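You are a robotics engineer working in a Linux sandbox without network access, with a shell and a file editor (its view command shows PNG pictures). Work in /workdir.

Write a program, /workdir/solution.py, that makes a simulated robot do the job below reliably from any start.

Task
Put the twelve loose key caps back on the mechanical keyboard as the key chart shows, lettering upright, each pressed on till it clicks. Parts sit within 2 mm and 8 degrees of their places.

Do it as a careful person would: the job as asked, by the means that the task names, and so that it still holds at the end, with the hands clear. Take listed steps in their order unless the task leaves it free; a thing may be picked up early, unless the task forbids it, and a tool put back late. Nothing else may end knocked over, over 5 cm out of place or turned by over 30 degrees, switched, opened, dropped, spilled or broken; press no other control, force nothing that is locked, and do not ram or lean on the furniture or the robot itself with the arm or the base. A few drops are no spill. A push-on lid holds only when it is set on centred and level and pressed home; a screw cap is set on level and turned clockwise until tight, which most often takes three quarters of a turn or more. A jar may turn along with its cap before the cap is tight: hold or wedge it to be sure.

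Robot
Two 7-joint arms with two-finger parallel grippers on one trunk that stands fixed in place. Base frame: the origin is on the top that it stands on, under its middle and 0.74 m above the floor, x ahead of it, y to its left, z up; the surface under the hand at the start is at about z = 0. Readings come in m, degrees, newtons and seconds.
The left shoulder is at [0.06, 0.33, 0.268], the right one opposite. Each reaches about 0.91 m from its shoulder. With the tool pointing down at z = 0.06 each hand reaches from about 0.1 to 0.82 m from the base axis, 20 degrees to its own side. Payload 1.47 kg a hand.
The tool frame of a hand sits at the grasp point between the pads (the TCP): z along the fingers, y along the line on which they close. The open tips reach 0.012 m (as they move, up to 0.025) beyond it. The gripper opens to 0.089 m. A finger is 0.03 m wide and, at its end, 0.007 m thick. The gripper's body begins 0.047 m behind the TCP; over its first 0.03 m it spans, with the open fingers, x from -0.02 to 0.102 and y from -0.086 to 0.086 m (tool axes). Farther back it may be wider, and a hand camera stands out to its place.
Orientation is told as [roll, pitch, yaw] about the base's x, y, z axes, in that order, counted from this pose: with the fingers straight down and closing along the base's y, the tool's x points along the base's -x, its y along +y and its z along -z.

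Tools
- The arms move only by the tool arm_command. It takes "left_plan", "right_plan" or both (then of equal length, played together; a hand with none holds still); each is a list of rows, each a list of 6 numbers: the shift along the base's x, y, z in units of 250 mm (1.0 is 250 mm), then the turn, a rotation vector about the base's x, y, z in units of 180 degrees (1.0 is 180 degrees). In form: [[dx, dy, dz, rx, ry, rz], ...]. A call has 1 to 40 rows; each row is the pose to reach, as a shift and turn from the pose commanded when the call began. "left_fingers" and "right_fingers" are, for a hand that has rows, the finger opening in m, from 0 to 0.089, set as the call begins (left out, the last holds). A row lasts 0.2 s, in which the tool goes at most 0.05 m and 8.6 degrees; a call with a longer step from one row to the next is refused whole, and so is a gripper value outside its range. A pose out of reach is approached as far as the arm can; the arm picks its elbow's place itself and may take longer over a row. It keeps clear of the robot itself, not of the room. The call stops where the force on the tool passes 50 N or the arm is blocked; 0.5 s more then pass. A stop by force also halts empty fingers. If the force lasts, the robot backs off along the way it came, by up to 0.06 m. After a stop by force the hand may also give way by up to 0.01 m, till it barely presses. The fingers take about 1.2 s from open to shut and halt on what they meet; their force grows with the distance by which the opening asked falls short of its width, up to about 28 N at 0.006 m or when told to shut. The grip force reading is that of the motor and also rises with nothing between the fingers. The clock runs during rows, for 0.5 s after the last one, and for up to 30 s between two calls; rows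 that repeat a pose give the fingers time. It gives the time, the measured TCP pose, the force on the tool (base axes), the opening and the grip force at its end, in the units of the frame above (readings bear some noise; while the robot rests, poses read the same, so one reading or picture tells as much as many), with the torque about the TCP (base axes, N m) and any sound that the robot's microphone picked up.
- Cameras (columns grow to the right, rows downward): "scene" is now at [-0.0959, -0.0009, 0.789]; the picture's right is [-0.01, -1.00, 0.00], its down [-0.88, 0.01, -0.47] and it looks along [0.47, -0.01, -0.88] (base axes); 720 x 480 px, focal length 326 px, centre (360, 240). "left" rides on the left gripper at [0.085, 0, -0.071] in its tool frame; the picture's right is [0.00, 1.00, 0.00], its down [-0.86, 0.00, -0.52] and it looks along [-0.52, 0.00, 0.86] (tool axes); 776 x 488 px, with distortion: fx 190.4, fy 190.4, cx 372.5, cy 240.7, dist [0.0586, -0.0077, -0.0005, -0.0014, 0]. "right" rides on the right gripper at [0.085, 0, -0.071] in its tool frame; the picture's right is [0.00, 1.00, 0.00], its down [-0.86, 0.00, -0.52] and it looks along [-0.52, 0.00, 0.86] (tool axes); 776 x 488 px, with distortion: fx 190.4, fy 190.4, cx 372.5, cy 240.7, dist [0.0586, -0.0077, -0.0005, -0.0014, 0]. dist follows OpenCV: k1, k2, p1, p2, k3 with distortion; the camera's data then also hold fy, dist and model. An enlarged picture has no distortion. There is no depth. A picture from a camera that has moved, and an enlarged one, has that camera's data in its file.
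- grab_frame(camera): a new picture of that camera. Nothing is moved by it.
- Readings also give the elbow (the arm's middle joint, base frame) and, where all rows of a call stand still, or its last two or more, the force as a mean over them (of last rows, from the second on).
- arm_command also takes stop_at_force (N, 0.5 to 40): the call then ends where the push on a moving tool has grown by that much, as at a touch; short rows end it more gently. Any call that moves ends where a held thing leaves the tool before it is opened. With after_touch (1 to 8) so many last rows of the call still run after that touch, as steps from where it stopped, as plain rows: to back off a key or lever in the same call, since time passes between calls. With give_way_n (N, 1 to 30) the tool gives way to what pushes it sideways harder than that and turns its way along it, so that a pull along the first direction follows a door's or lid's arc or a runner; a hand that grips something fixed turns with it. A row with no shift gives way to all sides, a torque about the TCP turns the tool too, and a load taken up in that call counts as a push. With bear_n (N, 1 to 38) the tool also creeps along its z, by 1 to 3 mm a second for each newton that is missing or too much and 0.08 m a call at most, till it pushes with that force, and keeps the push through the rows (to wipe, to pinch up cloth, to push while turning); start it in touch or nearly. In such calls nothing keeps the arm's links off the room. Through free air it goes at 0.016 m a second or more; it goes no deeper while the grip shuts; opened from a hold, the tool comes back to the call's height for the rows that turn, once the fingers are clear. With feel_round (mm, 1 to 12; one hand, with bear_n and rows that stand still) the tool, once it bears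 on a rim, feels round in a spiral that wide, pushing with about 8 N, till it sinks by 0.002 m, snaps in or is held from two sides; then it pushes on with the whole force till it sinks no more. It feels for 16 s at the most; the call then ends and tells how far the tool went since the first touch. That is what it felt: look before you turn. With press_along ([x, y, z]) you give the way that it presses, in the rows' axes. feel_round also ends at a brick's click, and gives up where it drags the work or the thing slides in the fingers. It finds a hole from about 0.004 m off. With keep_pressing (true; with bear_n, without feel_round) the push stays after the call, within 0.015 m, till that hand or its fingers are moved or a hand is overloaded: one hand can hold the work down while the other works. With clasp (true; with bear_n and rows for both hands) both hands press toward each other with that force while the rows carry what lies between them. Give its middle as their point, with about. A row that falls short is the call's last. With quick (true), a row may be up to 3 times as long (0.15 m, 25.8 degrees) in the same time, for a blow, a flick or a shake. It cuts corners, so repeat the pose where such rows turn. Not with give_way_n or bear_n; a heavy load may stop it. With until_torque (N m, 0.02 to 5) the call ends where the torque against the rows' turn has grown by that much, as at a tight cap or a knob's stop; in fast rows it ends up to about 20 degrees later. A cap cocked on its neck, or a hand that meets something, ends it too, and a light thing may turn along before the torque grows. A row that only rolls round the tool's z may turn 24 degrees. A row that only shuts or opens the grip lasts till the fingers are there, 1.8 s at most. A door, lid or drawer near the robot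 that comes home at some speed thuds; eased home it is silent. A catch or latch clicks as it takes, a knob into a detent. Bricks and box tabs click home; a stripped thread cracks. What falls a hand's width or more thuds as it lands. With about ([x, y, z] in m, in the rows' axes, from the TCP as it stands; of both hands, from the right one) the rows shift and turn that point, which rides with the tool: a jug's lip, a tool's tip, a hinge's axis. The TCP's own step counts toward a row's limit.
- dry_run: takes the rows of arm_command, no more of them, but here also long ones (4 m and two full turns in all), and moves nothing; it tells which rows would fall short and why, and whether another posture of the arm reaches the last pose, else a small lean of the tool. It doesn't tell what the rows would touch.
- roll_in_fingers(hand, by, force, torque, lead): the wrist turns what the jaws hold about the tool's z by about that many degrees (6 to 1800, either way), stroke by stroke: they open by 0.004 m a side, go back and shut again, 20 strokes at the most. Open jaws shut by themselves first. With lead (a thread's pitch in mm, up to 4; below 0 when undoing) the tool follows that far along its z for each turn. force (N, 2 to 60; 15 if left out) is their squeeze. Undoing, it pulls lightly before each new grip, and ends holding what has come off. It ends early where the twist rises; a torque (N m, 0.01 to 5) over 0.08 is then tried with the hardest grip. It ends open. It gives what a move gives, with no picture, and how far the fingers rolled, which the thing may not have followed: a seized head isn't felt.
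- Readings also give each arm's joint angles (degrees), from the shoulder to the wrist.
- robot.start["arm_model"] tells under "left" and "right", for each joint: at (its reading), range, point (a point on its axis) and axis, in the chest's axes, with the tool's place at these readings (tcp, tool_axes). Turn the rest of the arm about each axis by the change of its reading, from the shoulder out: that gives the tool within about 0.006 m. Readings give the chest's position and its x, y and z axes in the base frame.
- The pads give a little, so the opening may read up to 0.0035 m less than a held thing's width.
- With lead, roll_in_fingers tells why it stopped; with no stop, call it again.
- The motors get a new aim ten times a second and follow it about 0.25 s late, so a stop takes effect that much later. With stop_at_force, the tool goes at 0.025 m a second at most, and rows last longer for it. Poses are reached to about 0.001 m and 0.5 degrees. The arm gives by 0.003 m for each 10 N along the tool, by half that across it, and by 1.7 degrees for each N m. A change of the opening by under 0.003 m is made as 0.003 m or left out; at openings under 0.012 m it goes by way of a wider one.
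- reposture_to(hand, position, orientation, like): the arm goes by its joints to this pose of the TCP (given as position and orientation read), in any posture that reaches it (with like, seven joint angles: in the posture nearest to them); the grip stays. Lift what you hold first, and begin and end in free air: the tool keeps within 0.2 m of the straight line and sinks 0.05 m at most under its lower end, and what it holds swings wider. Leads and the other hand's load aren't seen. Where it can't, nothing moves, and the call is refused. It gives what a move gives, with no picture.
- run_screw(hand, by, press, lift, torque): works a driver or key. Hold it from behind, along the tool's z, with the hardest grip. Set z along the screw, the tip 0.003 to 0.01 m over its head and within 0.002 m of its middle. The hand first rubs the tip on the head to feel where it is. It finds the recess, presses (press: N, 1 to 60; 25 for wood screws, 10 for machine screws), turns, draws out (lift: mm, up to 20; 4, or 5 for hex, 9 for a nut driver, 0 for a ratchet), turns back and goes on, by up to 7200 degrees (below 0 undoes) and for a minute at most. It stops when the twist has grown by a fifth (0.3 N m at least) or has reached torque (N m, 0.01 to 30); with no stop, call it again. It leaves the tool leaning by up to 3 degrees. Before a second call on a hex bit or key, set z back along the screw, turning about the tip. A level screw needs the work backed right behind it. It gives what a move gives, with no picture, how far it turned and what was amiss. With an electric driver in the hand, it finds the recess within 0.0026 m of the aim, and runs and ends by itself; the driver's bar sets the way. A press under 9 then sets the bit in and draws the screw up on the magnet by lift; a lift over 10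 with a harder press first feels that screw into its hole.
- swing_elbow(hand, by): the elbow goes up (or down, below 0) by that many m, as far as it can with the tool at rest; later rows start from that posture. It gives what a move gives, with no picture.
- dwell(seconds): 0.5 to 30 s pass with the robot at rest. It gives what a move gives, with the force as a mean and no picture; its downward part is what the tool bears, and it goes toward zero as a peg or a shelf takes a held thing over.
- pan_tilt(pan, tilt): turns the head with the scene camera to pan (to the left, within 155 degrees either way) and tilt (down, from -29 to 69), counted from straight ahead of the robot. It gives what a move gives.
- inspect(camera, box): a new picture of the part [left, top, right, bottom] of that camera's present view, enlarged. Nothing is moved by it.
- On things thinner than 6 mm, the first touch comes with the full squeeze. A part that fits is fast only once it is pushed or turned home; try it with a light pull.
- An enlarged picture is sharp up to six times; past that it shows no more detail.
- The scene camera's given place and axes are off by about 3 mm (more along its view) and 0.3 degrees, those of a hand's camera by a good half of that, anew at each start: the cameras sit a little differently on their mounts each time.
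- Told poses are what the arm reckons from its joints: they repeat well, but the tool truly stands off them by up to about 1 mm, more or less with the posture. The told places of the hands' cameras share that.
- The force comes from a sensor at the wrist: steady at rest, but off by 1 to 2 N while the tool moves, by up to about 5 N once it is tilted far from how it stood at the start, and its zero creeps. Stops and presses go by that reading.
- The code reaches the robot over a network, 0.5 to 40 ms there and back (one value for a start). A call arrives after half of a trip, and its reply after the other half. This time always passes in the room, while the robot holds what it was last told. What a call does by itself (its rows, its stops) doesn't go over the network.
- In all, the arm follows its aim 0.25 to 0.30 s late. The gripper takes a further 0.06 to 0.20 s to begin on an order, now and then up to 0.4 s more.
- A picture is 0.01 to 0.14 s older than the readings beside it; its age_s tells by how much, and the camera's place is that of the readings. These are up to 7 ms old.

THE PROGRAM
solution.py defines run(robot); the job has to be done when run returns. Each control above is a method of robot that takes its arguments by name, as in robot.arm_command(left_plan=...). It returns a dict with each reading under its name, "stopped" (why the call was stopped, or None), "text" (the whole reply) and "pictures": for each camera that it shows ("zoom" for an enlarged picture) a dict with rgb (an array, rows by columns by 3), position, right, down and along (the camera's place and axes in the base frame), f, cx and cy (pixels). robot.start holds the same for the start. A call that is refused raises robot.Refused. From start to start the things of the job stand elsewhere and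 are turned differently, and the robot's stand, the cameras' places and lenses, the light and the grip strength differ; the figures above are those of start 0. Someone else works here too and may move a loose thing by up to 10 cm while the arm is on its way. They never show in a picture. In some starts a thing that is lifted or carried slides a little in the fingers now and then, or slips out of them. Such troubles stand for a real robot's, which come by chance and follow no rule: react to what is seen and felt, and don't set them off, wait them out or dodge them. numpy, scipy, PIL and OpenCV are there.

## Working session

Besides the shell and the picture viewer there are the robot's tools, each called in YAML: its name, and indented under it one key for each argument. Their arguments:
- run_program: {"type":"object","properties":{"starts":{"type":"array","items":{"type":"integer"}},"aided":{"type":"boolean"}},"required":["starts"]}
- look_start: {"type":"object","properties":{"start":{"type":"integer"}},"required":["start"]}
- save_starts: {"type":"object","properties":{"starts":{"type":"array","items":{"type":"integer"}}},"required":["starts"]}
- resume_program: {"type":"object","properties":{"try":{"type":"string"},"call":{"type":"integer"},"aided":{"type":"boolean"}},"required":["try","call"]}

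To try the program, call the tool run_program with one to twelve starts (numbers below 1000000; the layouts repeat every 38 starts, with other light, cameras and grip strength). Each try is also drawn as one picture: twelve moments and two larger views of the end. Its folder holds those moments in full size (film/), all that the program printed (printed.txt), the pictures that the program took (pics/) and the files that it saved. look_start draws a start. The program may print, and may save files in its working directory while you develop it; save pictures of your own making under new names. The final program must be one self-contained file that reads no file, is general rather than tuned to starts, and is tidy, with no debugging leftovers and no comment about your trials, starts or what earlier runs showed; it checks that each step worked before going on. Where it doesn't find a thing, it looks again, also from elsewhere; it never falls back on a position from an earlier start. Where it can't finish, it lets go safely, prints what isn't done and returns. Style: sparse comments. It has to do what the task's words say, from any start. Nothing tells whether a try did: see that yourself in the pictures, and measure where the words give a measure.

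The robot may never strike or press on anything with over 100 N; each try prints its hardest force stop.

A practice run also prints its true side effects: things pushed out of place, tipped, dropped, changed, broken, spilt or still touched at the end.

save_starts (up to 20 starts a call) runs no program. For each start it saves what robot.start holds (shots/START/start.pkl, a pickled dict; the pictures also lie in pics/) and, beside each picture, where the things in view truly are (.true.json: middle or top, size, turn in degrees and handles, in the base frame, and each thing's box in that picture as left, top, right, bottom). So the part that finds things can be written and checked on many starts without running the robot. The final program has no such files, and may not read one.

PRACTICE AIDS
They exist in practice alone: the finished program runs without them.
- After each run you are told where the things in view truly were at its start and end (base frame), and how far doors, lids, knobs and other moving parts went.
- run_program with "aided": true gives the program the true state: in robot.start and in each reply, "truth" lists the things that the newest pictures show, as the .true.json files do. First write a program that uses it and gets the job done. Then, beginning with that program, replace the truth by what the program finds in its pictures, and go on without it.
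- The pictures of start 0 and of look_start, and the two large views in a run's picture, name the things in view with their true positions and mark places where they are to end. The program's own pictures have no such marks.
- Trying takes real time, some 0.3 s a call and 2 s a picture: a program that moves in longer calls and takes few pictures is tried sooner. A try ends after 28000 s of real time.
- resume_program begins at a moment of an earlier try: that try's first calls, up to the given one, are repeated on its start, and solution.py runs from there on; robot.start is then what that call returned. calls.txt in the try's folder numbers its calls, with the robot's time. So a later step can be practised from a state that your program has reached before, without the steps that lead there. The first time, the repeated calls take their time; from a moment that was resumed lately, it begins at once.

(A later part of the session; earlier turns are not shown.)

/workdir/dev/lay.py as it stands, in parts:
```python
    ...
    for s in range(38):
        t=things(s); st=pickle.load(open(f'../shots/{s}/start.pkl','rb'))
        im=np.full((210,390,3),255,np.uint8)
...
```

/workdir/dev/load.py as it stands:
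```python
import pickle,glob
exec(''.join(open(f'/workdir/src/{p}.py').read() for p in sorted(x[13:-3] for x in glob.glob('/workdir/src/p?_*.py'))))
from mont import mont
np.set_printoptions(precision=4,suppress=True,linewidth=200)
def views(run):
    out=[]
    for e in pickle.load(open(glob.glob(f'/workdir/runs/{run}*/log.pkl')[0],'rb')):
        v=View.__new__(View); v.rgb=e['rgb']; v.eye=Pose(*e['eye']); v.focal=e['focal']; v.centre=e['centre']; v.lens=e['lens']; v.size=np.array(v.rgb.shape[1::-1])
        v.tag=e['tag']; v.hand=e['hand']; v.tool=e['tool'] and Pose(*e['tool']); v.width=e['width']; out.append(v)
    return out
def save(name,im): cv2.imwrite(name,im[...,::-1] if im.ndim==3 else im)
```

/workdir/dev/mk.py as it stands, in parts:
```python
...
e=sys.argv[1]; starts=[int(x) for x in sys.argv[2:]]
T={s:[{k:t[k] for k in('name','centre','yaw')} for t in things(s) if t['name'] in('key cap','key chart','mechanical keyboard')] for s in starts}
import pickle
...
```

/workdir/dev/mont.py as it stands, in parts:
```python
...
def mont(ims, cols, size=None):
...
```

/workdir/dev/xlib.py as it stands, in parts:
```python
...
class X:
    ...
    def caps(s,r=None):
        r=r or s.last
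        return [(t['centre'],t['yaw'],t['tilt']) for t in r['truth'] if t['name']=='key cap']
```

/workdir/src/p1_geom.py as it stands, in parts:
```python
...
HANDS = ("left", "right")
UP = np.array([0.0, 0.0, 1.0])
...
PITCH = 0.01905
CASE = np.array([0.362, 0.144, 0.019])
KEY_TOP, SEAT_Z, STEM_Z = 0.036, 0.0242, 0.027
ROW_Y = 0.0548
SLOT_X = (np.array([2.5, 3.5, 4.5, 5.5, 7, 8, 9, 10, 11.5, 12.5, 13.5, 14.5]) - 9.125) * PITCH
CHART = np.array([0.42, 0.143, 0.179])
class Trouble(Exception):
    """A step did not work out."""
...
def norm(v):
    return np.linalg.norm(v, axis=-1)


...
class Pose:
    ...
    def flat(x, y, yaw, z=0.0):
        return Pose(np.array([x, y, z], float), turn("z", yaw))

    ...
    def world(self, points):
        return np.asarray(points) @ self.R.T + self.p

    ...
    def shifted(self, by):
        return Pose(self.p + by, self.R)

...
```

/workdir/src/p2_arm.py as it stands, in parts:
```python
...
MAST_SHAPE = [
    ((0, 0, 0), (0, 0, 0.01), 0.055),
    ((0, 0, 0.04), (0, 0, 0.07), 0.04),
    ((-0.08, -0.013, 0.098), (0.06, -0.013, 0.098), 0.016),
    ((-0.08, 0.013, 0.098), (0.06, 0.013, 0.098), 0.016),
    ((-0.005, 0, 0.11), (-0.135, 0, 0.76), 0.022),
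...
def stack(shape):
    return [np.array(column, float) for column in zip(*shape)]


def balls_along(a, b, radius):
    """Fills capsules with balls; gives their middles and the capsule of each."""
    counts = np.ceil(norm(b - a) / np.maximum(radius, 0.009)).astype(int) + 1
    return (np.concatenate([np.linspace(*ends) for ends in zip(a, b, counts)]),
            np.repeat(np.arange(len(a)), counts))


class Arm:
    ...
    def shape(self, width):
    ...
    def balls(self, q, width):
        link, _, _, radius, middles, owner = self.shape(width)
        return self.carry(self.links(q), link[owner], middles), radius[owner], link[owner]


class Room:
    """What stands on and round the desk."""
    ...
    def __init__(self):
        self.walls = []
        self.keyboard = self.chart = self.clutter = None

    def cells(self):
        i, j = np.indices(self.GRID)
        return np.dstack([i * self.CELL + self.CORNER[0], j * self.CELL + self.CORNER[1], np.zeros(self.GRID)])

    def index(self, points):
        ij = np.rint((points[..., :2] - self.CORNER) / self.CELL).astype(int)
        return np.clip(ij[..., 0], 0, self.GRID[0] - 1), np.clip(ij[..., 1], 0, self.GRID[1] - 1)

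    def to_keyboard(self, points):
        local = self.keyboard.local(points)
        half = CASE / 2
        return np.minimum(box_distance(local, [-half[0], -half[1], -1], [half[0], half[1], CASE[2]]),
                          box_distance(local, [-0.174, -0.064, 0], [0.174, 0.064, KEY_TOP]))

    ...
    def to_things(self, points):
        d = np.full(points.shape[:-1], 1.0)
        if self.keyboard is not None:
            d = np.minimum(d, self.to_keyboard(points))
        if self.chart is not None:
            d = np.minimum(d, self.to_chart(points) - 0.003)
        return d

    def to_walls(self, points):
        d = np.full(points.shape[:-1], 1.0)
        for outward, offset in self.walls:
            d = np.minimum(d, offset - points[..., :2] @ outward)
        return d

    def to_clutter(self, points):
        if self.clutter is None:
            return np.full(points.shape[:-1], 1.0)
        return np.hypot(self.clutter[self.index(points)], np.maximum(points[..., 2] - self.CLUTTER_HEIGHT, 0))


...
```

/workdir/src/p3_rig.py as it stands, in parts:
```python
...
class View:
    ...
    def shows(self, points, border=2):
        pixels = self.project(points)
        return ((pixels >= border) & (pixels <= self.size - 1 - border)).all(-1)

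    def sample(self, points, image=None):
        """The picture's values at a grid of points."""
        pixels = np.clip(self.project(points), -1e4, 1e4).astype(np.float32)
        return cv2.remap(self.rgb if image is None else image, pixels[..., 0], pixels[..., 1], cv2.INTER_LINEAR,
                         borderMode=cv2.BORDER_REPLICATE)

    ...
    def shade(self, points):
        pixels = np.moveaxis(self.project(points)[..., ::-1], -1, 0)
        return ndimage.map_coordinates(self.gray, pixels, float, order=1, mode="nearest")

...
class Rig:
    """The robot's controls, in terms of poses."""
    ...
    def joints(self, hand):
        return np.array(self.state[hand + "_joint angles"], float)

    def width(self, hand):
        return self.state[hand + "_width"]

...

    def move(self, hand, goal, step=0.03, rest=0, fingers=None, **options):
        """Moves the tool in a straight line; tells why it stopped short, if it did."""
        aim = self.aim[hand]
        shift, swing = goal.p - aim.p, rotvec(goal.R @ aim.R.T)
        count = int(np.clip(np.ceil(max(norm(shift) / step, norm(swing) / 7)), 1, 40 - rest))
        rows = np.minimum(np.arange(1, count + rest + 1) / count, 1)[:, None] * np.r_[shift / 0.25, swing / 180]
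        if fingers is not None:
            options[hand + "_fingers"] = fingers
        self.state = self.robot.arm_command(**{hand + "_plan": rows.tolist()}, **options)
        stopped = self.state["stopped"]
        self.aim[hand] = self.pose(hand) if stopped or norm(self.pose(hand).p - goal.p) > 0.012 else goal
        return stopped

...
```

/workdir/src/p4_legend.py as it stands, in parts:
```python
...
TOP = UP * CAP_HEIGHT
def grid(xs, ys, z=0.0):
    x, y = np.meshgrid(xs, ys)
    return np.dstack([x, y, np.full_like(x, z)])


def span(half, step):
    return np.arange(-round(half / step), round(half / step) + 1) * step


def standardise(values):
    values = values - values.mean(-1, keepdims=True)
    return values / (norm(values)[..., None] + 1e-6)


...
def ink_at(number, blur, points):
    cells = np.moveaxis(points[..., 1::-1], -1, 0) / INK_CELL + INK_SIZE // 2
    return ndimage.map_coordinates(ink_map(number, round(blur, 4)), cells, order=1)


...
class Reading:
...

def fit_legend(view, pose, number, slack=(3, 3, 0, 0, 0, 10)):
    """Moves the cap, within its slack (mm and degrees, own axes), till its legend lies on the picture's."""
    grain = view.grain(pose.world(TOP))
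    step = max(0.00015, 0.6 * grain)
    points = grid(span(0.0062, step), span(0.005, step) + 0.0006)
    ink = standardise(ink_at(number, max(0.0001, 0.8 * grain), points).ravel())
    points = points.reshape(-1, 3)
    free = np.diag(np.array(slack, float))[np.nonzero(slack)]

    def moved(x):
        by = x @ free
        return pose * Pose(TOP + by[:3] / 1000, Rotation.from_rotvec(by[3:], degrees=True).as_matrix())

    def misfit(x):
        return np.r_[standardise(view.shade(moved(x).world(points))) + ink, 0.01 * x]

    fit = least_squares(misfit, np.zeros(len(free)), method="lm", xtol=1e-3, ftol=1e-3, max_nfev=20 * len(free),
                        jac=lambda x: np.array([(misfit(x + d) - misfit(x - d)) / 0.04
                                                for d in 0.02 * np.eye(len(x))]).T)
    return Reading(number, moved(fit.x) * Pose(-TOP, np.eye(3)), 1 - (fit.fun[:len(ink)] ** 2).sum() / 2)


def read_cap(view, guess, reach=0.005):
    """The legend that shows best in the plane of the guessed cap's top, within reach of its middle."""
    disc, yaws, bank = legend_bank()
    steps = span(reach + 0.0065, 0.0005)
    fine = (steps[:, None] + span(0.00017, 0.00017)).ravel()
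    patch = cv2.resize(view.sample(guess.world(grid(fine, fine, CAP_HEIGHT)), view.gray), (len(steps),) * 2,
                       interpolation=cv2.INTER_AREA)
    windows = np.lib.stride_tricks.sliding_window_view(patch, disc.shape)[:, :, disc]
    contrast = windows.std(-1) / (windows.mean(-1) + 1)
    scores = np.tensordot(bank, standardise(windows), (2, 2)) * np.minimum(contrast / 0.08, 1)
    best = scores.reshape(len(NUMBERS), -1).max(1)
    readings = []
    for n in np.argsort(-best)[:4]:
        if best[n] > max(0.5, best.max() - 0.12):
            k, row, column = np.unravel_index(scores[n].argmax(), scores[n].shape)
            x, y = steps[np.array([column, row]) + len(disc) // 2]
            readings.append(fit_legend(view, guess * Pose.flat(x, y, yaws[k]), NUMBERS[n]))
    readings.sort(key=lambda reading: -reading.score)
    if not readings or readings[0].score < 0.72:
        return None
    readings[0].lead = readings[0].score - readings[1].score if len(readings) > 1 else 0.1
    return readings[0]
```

View /workdir/dev/a.png

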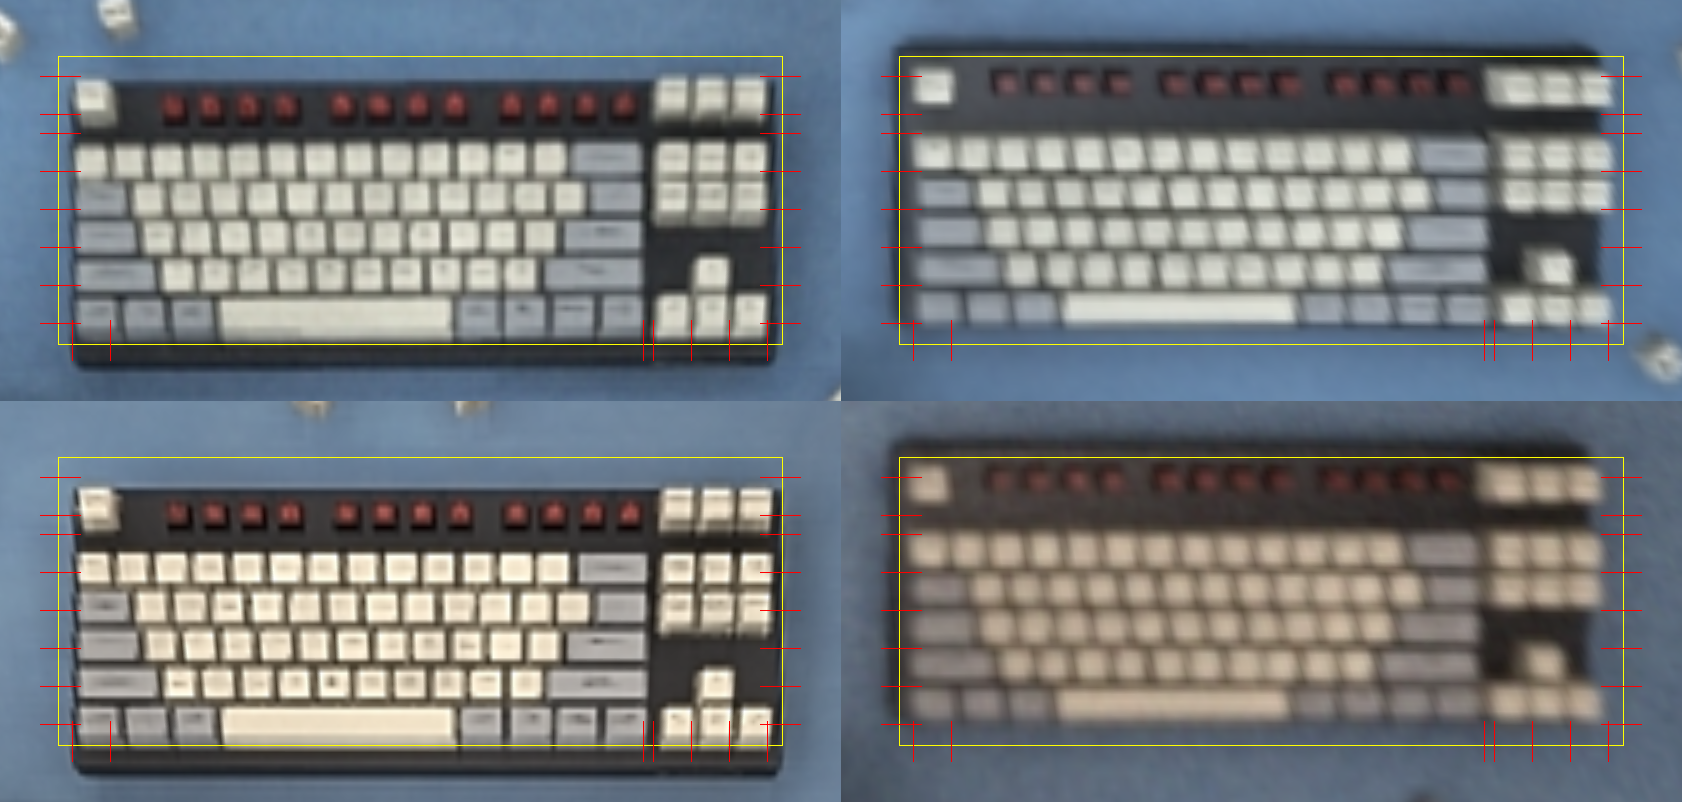

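```bash
cd /workdir; python3 - <<'EOF'
p='/workdir/src/p4_legend.py'; s=open(p).read()
a=s.index('def fit_legend'); b=s.index('def read_cap')
s=s[:a]+'''def align(view, pose, points, shades, slack):
    """Moves a pattern, within its slack (mm and degrees, own axes), till it lies on the picture's."""
    points, shades = points.reshape(-1, 3), standardise(shades.ravel())
    free = np.diag(np.array(slack, float))[np.nonzero(slack)]

    def moved(x):
        by = x @ free
        return pose * Pose(by[:3] / 1000, Rotation.from_rotvec(by[3:], degrees=True).as_matrix())

    def misfit(x):
        return np.r_[standardise(view.shade(moved(x).world(points))) - shades, 0.01 * x]

    def slope(x):
        return np.array([(misfit(x + d) - misfit(x - d)) / 0.04 for d in 0.02 * np.eye(len(x))]).T

    fit = least_squares(misfit, np.zeros(len(free)), slope, method="lm", xtol=1e-3, ftol=1e-3, max_nfev=30)
    return moved(fit.x), 1 - (fit.fun[:len(shades)] ** 2).sum() / 2


def fit_legend(view, pose, number, slack=(3, 3, 0, 0, 0, 10)):
    grain = view.grain(pose.world(TOP))
    step = max(0.00015, 0.6 * grain)
    points = grid(span(0.0062, step), span(0.005, step) + 0.0006)
    top, score = align(view, pose.shifted(pose.R @ TOP), points, -ink_at(number, max(0.0001, 0.8 * grain), points), slack)
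    return Reading(number, top.shifted(-top.R @ TOP), score)


'''+s[b:]
open(p,'w').write(s)
p='/workdir/src/p3_rig.py'; s=open(p).read()
s=s.replace("""    def move(self, hand, goal""","""    def balls(self):
        \"\"\"The whole robot as balls: middles and radii.\"\"\"
        a, b, radius = stack(MAST_SHAPE)
        middles, owner = balls_along(a, b, radius)
        parts = [(middles, radius[owner])]
        for hand in HANDS:
            middles, radius, _ = self.arms[hand].balls(self.joints(hand), self.width(hand))
            parts.append((middles[0], radius))
        return [np.concatenate(column) for column in zip(*parts)]

    def move(self, hand, goal""")
open(p,'w').write(s)
p='/workdir/src/p1_geom.py'; s=open(p).read()
s=s.replace("KEY_TOP, SEAT_Z, STEM_Z = 0.036, 0.0242, 0.027\nROW_Y = 0.0548","KEY_TOP, SEAT_Z, SLIDER_Z = 0.036, 0.0242, 0.025\nROW_Y = 0.0541")
open(p,'w').write(s)
EOF
cat > src/p5_survey.py <<'EOF'


# ---------------------------------------------------------------- finding things on the desk

# Keys in pitches: row's middle, from, to, brightness.
KEYS = [(y, 0, 15, 0.6) for y in (1.2, 0.2, -0.8, -1.8, -2.8)] + [
    (1.2, 0, 13, 1), (0.2, 1.5, 13.5, 1), (-0.8, 1.75, 12.75, 1), (-1.8, 2.25, 12.25, 1), (-2.8, 3.75, 10, 1),
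    (2.8, 0, 1, 1), (-1.8, 16.25, 17.25, 1)] + [(y, 15.25, 18.25, 1) for y in (2.8, 1.2, 0.2, -2.8)]


def blueness(view):
    rgb = cv2.GaussianBlur(view.rgb.astype(np.float32), (0, 0), 0.7) + 4
    return np.log(rgb[..., 2] / rgb[..., 0])


def desk_tint(view):
    points = grid(span(0.3, 0.01) + 0.3, span(0.55, 0.01))
    values = view.sample(points, blueness(view))[view.shows(points)]
    return np.median(values[np.abs(values - np.percentile(values, 85)) < 0.1])


def disc(radius):
    return cv2.getStructuringElement(cv2.MORPH_ELLIPSE, (2 * radius + 1,) * 2)


def unhidden(eye, points, balls):
    """Which points no ball hides from the eye."""
    middles, radius = balls
    towards, far = middles - eye, norm(middles - eye)
    keep = far > radius + 0.012
    towards, edge = (towards / far[:, None])[keep], np.sqrt(1 - (radius[keep] / far[keep]) ** 2)
    rays = (points - eye).reshape(-1, 3).astype(np.float32)
    rays /= norm(rays)[:, None]
    clear = [(part @ towards.T.astype(np.float32) < edge).all(1) for part in np.array_split(rays, len(rays) // 4000 + 1)]
    return np.concatenate(clear).reshape(points.shape[:-1])


def unblocked(eye, points, room):
    """Which points neither the keyboard nor the chart hides from the eye."""
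    rays = (eye - points) / (eye[2] - points[..., 2:])
    heights = (0.002, 0.012, 0.025, 0.05, 0.08, 0.11, 0.14, 0.16, 0.172)
    return np.all([room.to_things(points + rays * height) > 0.003 for height in heights if height < eye[2]], 0)


class Sight:
    """A plain picture of the desk, with what the robot hid of it."""

    def __init__(self, view, tint, balls):
        self.view, self.balls = view, balls
        self.off_desk = tint - blueness(view)

    def open(self, points):
        seen = self.view.shows(points)
        seen[seen] = unhidden(self.view.eye.p, points[seen], self.balls)
        return seen

    def desk(self, points):
        return (np.abs(self.view.sample(points, self.off_desk)) < 0.13) & self.view.shows(points)

    def spots(self, room):
        """Places of the small things that lie on the desk."""
        points = cv2.resize(room.cells(), None, fx=2, fy=2, interpolation=cv2.INTER_LINEAR) + TOP / 2
        off = np.clip(self.view.sample(points, self.off_desk), 0, 0.3)
        small = cv2.GaussianBlur(cv2.morphologyEx(off, cv2.MORPH_TOPHAT, disc(8)), (0, 0), 2)
        peaks = (small == cv2.dilate(small, disc(6))) & (small > 0.06)
        points = points[peaks][np.argsort(-small[peaks])]
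        return points[self.open(points) & unblocked(self.view.eye.p, points, room) & room.on_desk(points)]


def measure_desk(room, sights):
    """Takes the desk's far and side edges as walls."""
    points = room.cells()
    desk = cv2.morphologyEx(np.any([sight.desk(points) for sight in sights], 0).astype(np.uint8),
                            cv2.MORPH_OPEN, disc(2))
    xs, ys = points[desk.sum(1) > 12, 0, 0], points[0, desk.sum(0) > 12, 1]
    if not len(xs) or not len(ys):
        raise Trouble("the desk is not in view")
    room.desk = np.array([[xs.min(), ys.min()], [xs.max(), ys.max()]])


def scan(image, pattern, cell, middle, yaws):
    """Where the pattern matches best in a square top view round this middle: score and pose."""
    best, half = (-1.0, None), (len(image) - 1) / 2
    for yaw in yaws:
        turned = cv2.warpAffine(image, cv2.getRotationMatrix2D((half, half), float(yaw), 1), image.shape)
        scores = cv2.matchTemplate(turned, pattern, cv2.TM_CCOEFF_NORMED)
        _, score, _, corner = cv2.minMaxLoc(scores)
        if score > best[0]:
            offset = (corner + (np.array(pattern.shape[::-1]) - 1) / 2 - half) * cell
            best = score, Pose.flat(*middle[:2], yaw) * Pose.flat(*offset, 0)
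    return best


def keyboard_pattern(cell):
    points = grid(span(0.178, cell), span(0.068, cell), KEY_TOP - 0.003)
    x, y = points[..., 0] / PITCH + 9.125, points[..., 1] / PITCH
    shades, soft = np.zeros(x.shape, np.float32), max(cell, 0.005) / PITCH
    for row, begin, end, level in KEYS:
        inside = np.minimum(np.minimum(x - begin, end - x), 0.52 - np.abs(y - row))
        shades = np.maximum(shades, level * np.clip(inside / soft + 0.4, 0, 1))
    return points, shades.astype(np.float32)


def fit_keyboard(view, guess):
    points, shades = keyboard_pattern(0.002)
    return align(view, guess, points, shades, (10, 10, 0, 0, 0, 4))


def find_keyboard(views, middle, reach):
    """Score, pose and view of the best match within reach of this middle."""
    cell, found = 0.006, []
    points = grid(span(reach, cell) + middle[0], span(reach, cell) + middle[1], KEY_TOP)
    grain = np.random.default_rng(0).normal(0, 6, points.shape[:2]).astype(np.float32)
    for view in views:
        image = view.sample(points, cv2.GaussianBlur(view.gray, (0, 0), 1)) + grain
        _, guess = scan(image, keyboard_pattern(cell)[1], cell, middle, range(0, 360, 5))
        pose, score = fit_keyboard(view, guess)
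        found.append((score, pose, view))
    return max(found, key=lambda match: match[0])


def covered(room, sights, points):
    """1 where something covers the desk in every sight, -1 where the desk shows, 0 where it is hidden."""
    seen = [sight.open(points) & unblocked(sight.view.eye.p, points, room) for sight in sights]
    desk = np.any([sight.desk(points) for sight in sights], 0)
    return np.where(desk, -1, np.any(seen, 0)).astype(np.float32)


def find_chart(room, sights):
    """The tent card behind the keyboard, by the front and the ends of its foot."""
    cell, middle = 0.003, room.keyboard.world([0, 0.25, 0])
    room.chart = None
    points = grid(span(0.42, cell) + middle[0], span(0.42, cell) + middle[1])
    image = np.where(room.to_keyboard(points) < 0.02, -1, covered(room, sights, points)).astype(np.float32)
    foot = grid(span(CHART[0] / 2 + 0.03, cell), span(0.03, cell))
    pattern = np.float32((np.abs(foot[..., 0]) < CHART[0] / 2) & (foot[..., 1] > 0))
    score, front = scan(cv2.GaussianBlur(image, (0, 0), 1), pattern, cell, middle, room.keyboard.yaw + span(40, 1))
    if score > 0.75:
        room.chart = front * Pose.flat(0, CHART[1] / 2, 0)
    return score


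def map_clutter(room, sights):
    points = room.cells()
    room.clutter = None
    things = (covered(room, sights, points) > 0) & room.on_desk(points) & (room.to_things(points) > 0.015)
    things = cv2.morphologyEx(things.astype(np.uint8), cv2.MORPH_OPEN, disc(4))
    room.clutter = np.minimum(cv2.distanceTransform(1 - things, cv2.DIST_L2, 5) * room.CELL, 1)
EOF
python3 - <<'EOF'
p='/workdir/src/p2_arm.py'; s=open(p).read()
s=s.replace("""        self.walls = []
        self.keyboard = self.chart = self.clutter = None
""","""        self.desk = self.keyboard = self.chart = self.clutter = None
""")
a=s.index("    def to_walls"); b=s.index("    def to_clutter")
s=s[:a]+'''    def to_walls(self, points):
        (_, right), (back, left) = self.desk
        return np.minimum(back - points[..., 0], np.minimum(points[..., 1] - right, left - points[..., 1]))

    def on_desk(self, points, margin=0.012):
        inside = (self.to_walls(points) > margin) & (points[..., 0] > self.desk[0, 0] + margin)
        return inside & (self.to_clutter(points) > margin)

'''+s[b:]
open(p,'w').write(s)
EOF
cd dev; cat > s1.py <<'EOF'
exec(open('load.py').read())
import time,os,types
from lay import things
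ims=[]
for d in sorted(glob.glob('../runs/01[34]_*')):
    s=int(d.split('start')[1]); V=views(os.path.basename(d)+'/'[:0]) if 0 else None
    L=pickle.load(open(d+'/log.pkl','rb')); V=views(os.path.basename(d)+'/../'+os.path.basename(d))
    st=pickle.load(open(f'../shots/{s}/start.pkl','rb')); rig=Rig(types.SimpleNamespace(start=st)); room=Room()
    t0=time.time()
    measure_desk(room,[Sight(V[0],desk_tint(V[0]),rig.balls())]); d0=room.desk.copy()
    rig.state=L[1]['state']; S=[Sight(v,desk_tint(v),rig.balls()) for v in V[1:4]]
    measure_desk(room,S); t1=time.time()
    sc,room.keyboard,v=find_keyboard([x.view for x in S],[.3,0],.8); t2=time.time()
    cs=find_chart(room,S); t3=time.time(); map_clutter(room,S); t4=time.time()
    sp=[x.spots(room) for x in S]; t5=time.time()
    T=things(s); caps=np.array([t['centre'] for t in T if t['name']=='key cap']); ch=[t for t in T if t['name']=='key chart']
    A=np.concatenate(sp); dd=norm(A[:,None,:2]-caps[:,:2])
    print(s,d0.ravel().round(2),room.desk.ravel().round(2),'kb',round(sc,2),v.hand,room.keyboard.p[:2].round(3),round(room.keyboard.yaw,1),'chart',round(cs,2),room.chart and ch and (((room.chart.p-ch[0]['centre'])[:2]*1e3).round(),round(room.chart.yaw-ch[0]['yaw'],1)),'spots',[len(x) for x in sp],'missed',(dd.min(0)>.012).sum(),'false',(dd.min(1)>.012).sum(),np.diff([t0,t1,t2,t3,t4,t5]).round(1))
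    P=room.cells(); im=np.zeros(room.GRID+(3,),np.uint8)
    for x in S: m=x.open(P); im[m]=x.view.sample(P)[m]
    im[room.clutter==0]//=3; im[np.abs(room.to_things(P+UP*.001))<.003]=(255,255,0); im[np.abs(room.to_walls(P))<.003]=(255,0,255)
    for x,c in zip(sp,((255,0,0),(0,255,0),(0,255,255))):
        for p in x: i,j=room.index(p); cv2.circle(im,(int(j),int(i)),3+c[1]//255+c[2]//255,c,1)
    ims.append(im[::-1,::-1])
save('a.png',mont(ims,4))
EOF
python3 s1.py
```

```text
0 [-0.18 -0.53  0.64  0.87] [-0.18 -0.53  0.64  1.14] kb 0.88 right [0.18  0.048] -89.8 chart 0.96 (array([-1., -0.]), np.float64(0.2)) spots [12, 11, 14] missed 0 false 4 [0.1 0.5 0.6 0.9 0.2]
21 [-0.14 -0.88  0.68  0.92] [-0.14 -0.93  0.68  0.92] kb 0.89 left [ 0.231 -0.35 ] -89.8 chart 0.96 (array([0., 1.]), np.float64(-0.8)) spots [12, 17, 14] missed 0 false 11 [0.1 0.5 0.6 0.8 0.1]
3 [-0.08 -0.91  0.73  0.86] [-0.09 -0.98  0.73  0.88] kb 0.88 left [ 0.278 -0.401] -90.0 chart 0.95 [] spots [15, 18, 17] missed 0 false 15 [0.1 0.6 0.6 0.8 0.1]
11 [-0.08 -0.98  0.73  0.87] [-0.09 -0.98  0.73  0.87] kb 0.84 left [ 0.277 -0.401] -89.9 chart 0.94 (array([-3., -6.]), np.float64(0.1)) spots [12, 21, 15] missed 0 false 16 [0.1 0.5 0.6 0.8 0.1]
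12 [-0.12 -0.63  0.68  0.77] [-0.14 -0.63  0.68  1.14] kb 0.89 right [ 0.227 -0.051] -89.8 chart 0.96 (array([ 0., -0.]), np.float64(0.2)) spots [12, 11, 13] missed 0 false 5 [0.1 0.5 0.6 0.9 0.2]
17 [-0.08 -0.92  0.74  0.87] [-0.08 -0.98  0.74  0.87] kb 0.88 right [ 0.278 -0.402] -90.0 chart 0.94 [] spots [15, 18, 16] missed 0 false 16 [0.1 0.6 0.6 0.8 0.1]
22 [-0.08 -0.87  0.72  0.96] [-0.08 -0.87  0.72  0.97] kb 0.88 left [ 0.282 -0.299] -89.7 chart 0.94 (array([-3., -7.]), np.float64(0.3)) spots [11, 15, 14] missed 0 false 9 [0.1 0.5 0.5 0.8 0.1]
26 [-0.07 -0.87  0.74  0.96] [-0.08 -0.88  0.74  0.97] kb 0.86 left [ 0.277 -0.292] -90.0 chart 0.96 (array([-0.,  3.]), np.float64(0.0)) spots [13, 12, 13] missed 0 false 7 [0.1 0.6 0.5 0.7 0.1]
27 [-0.14 -0.83  0.68  1.02] [-0.15 -0.84  0.68  1.02] kb 0.89 left [ 0.224 -0.253] -90.0 chart 0.96 (array([-4., -1.]), np.float64(-0.0)) spots [10, 11, 15] missed 0 false 7 [0.1 0.5 0.5 0.7 0.2]
30 [-0.08 -0.9   0.72  0.82] [-0.09 -0.98  0.72  0.87] kb 0.87 left [ 0.28  -0.404] -89.8 chart 0.96 [] spots [16, 15, 13] missed 0 false 17 [0.1 0.6 0.6 0.8 0.2]
33 [-0.14 -0.53  0.68  0.88] [-0.14 -0.53  0.68  1.14] kb 0.89 left [0.232 0.052] -89.9 chart 0.97 (array([-4.,  1.]), np.float64(0.1)) spots [12, 15, 13] missed 0 false 7 [0.1 0.5 0.6 0.8 0.2]
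34 [-0.13 -0.73  0.69  1.06] [-0.14 -0.73  0.69  1.12] kb 0.89 left [ 0.233 -0.149] -89.8 chart 0.96 (array([-0., -1.]), np.float64(0.2)) spots [9, 12, 14] missed 0 false 3 [0.1 0.6 0.7 0.8 0.2]
35 [-0.08 -0.88  0.73  0.96] [-0.08 -0.89  0.73  0.97] kb 0.85 left [ 0.278 -0.299] -90.0 chart 0.94 (array([-0., -7.]), np.float64(-0.0)) spots [13, 17, 12] missed 0 false 12 [0.1 0.6 0.6 0.8 0.2]
5 [-0.18 -0.53  0.64  0.83] [-0.18 -0.53  0.64  1.14] kb 0.82 left [0.177 0.05 ] -89.9 chart 0.96 (array([-1.,  0.]), np.float64(0.1)) spots [12, 12, 12] missed 0 false 5 [0.1 0.6 0.6 0.8 0.2]
8 [-0.14 -0.53  0.68  0.88] [-0.14 -0.53  0.68  1.14] kb 0.87 right [0.233 0.046] -90.0 chart 0.97 (array([-0., -1.]), np.float64(0.0)) spots [13, 12, 12] missed 0 false 3 [0.1 0.5 0.6 0.8 0.2]
```

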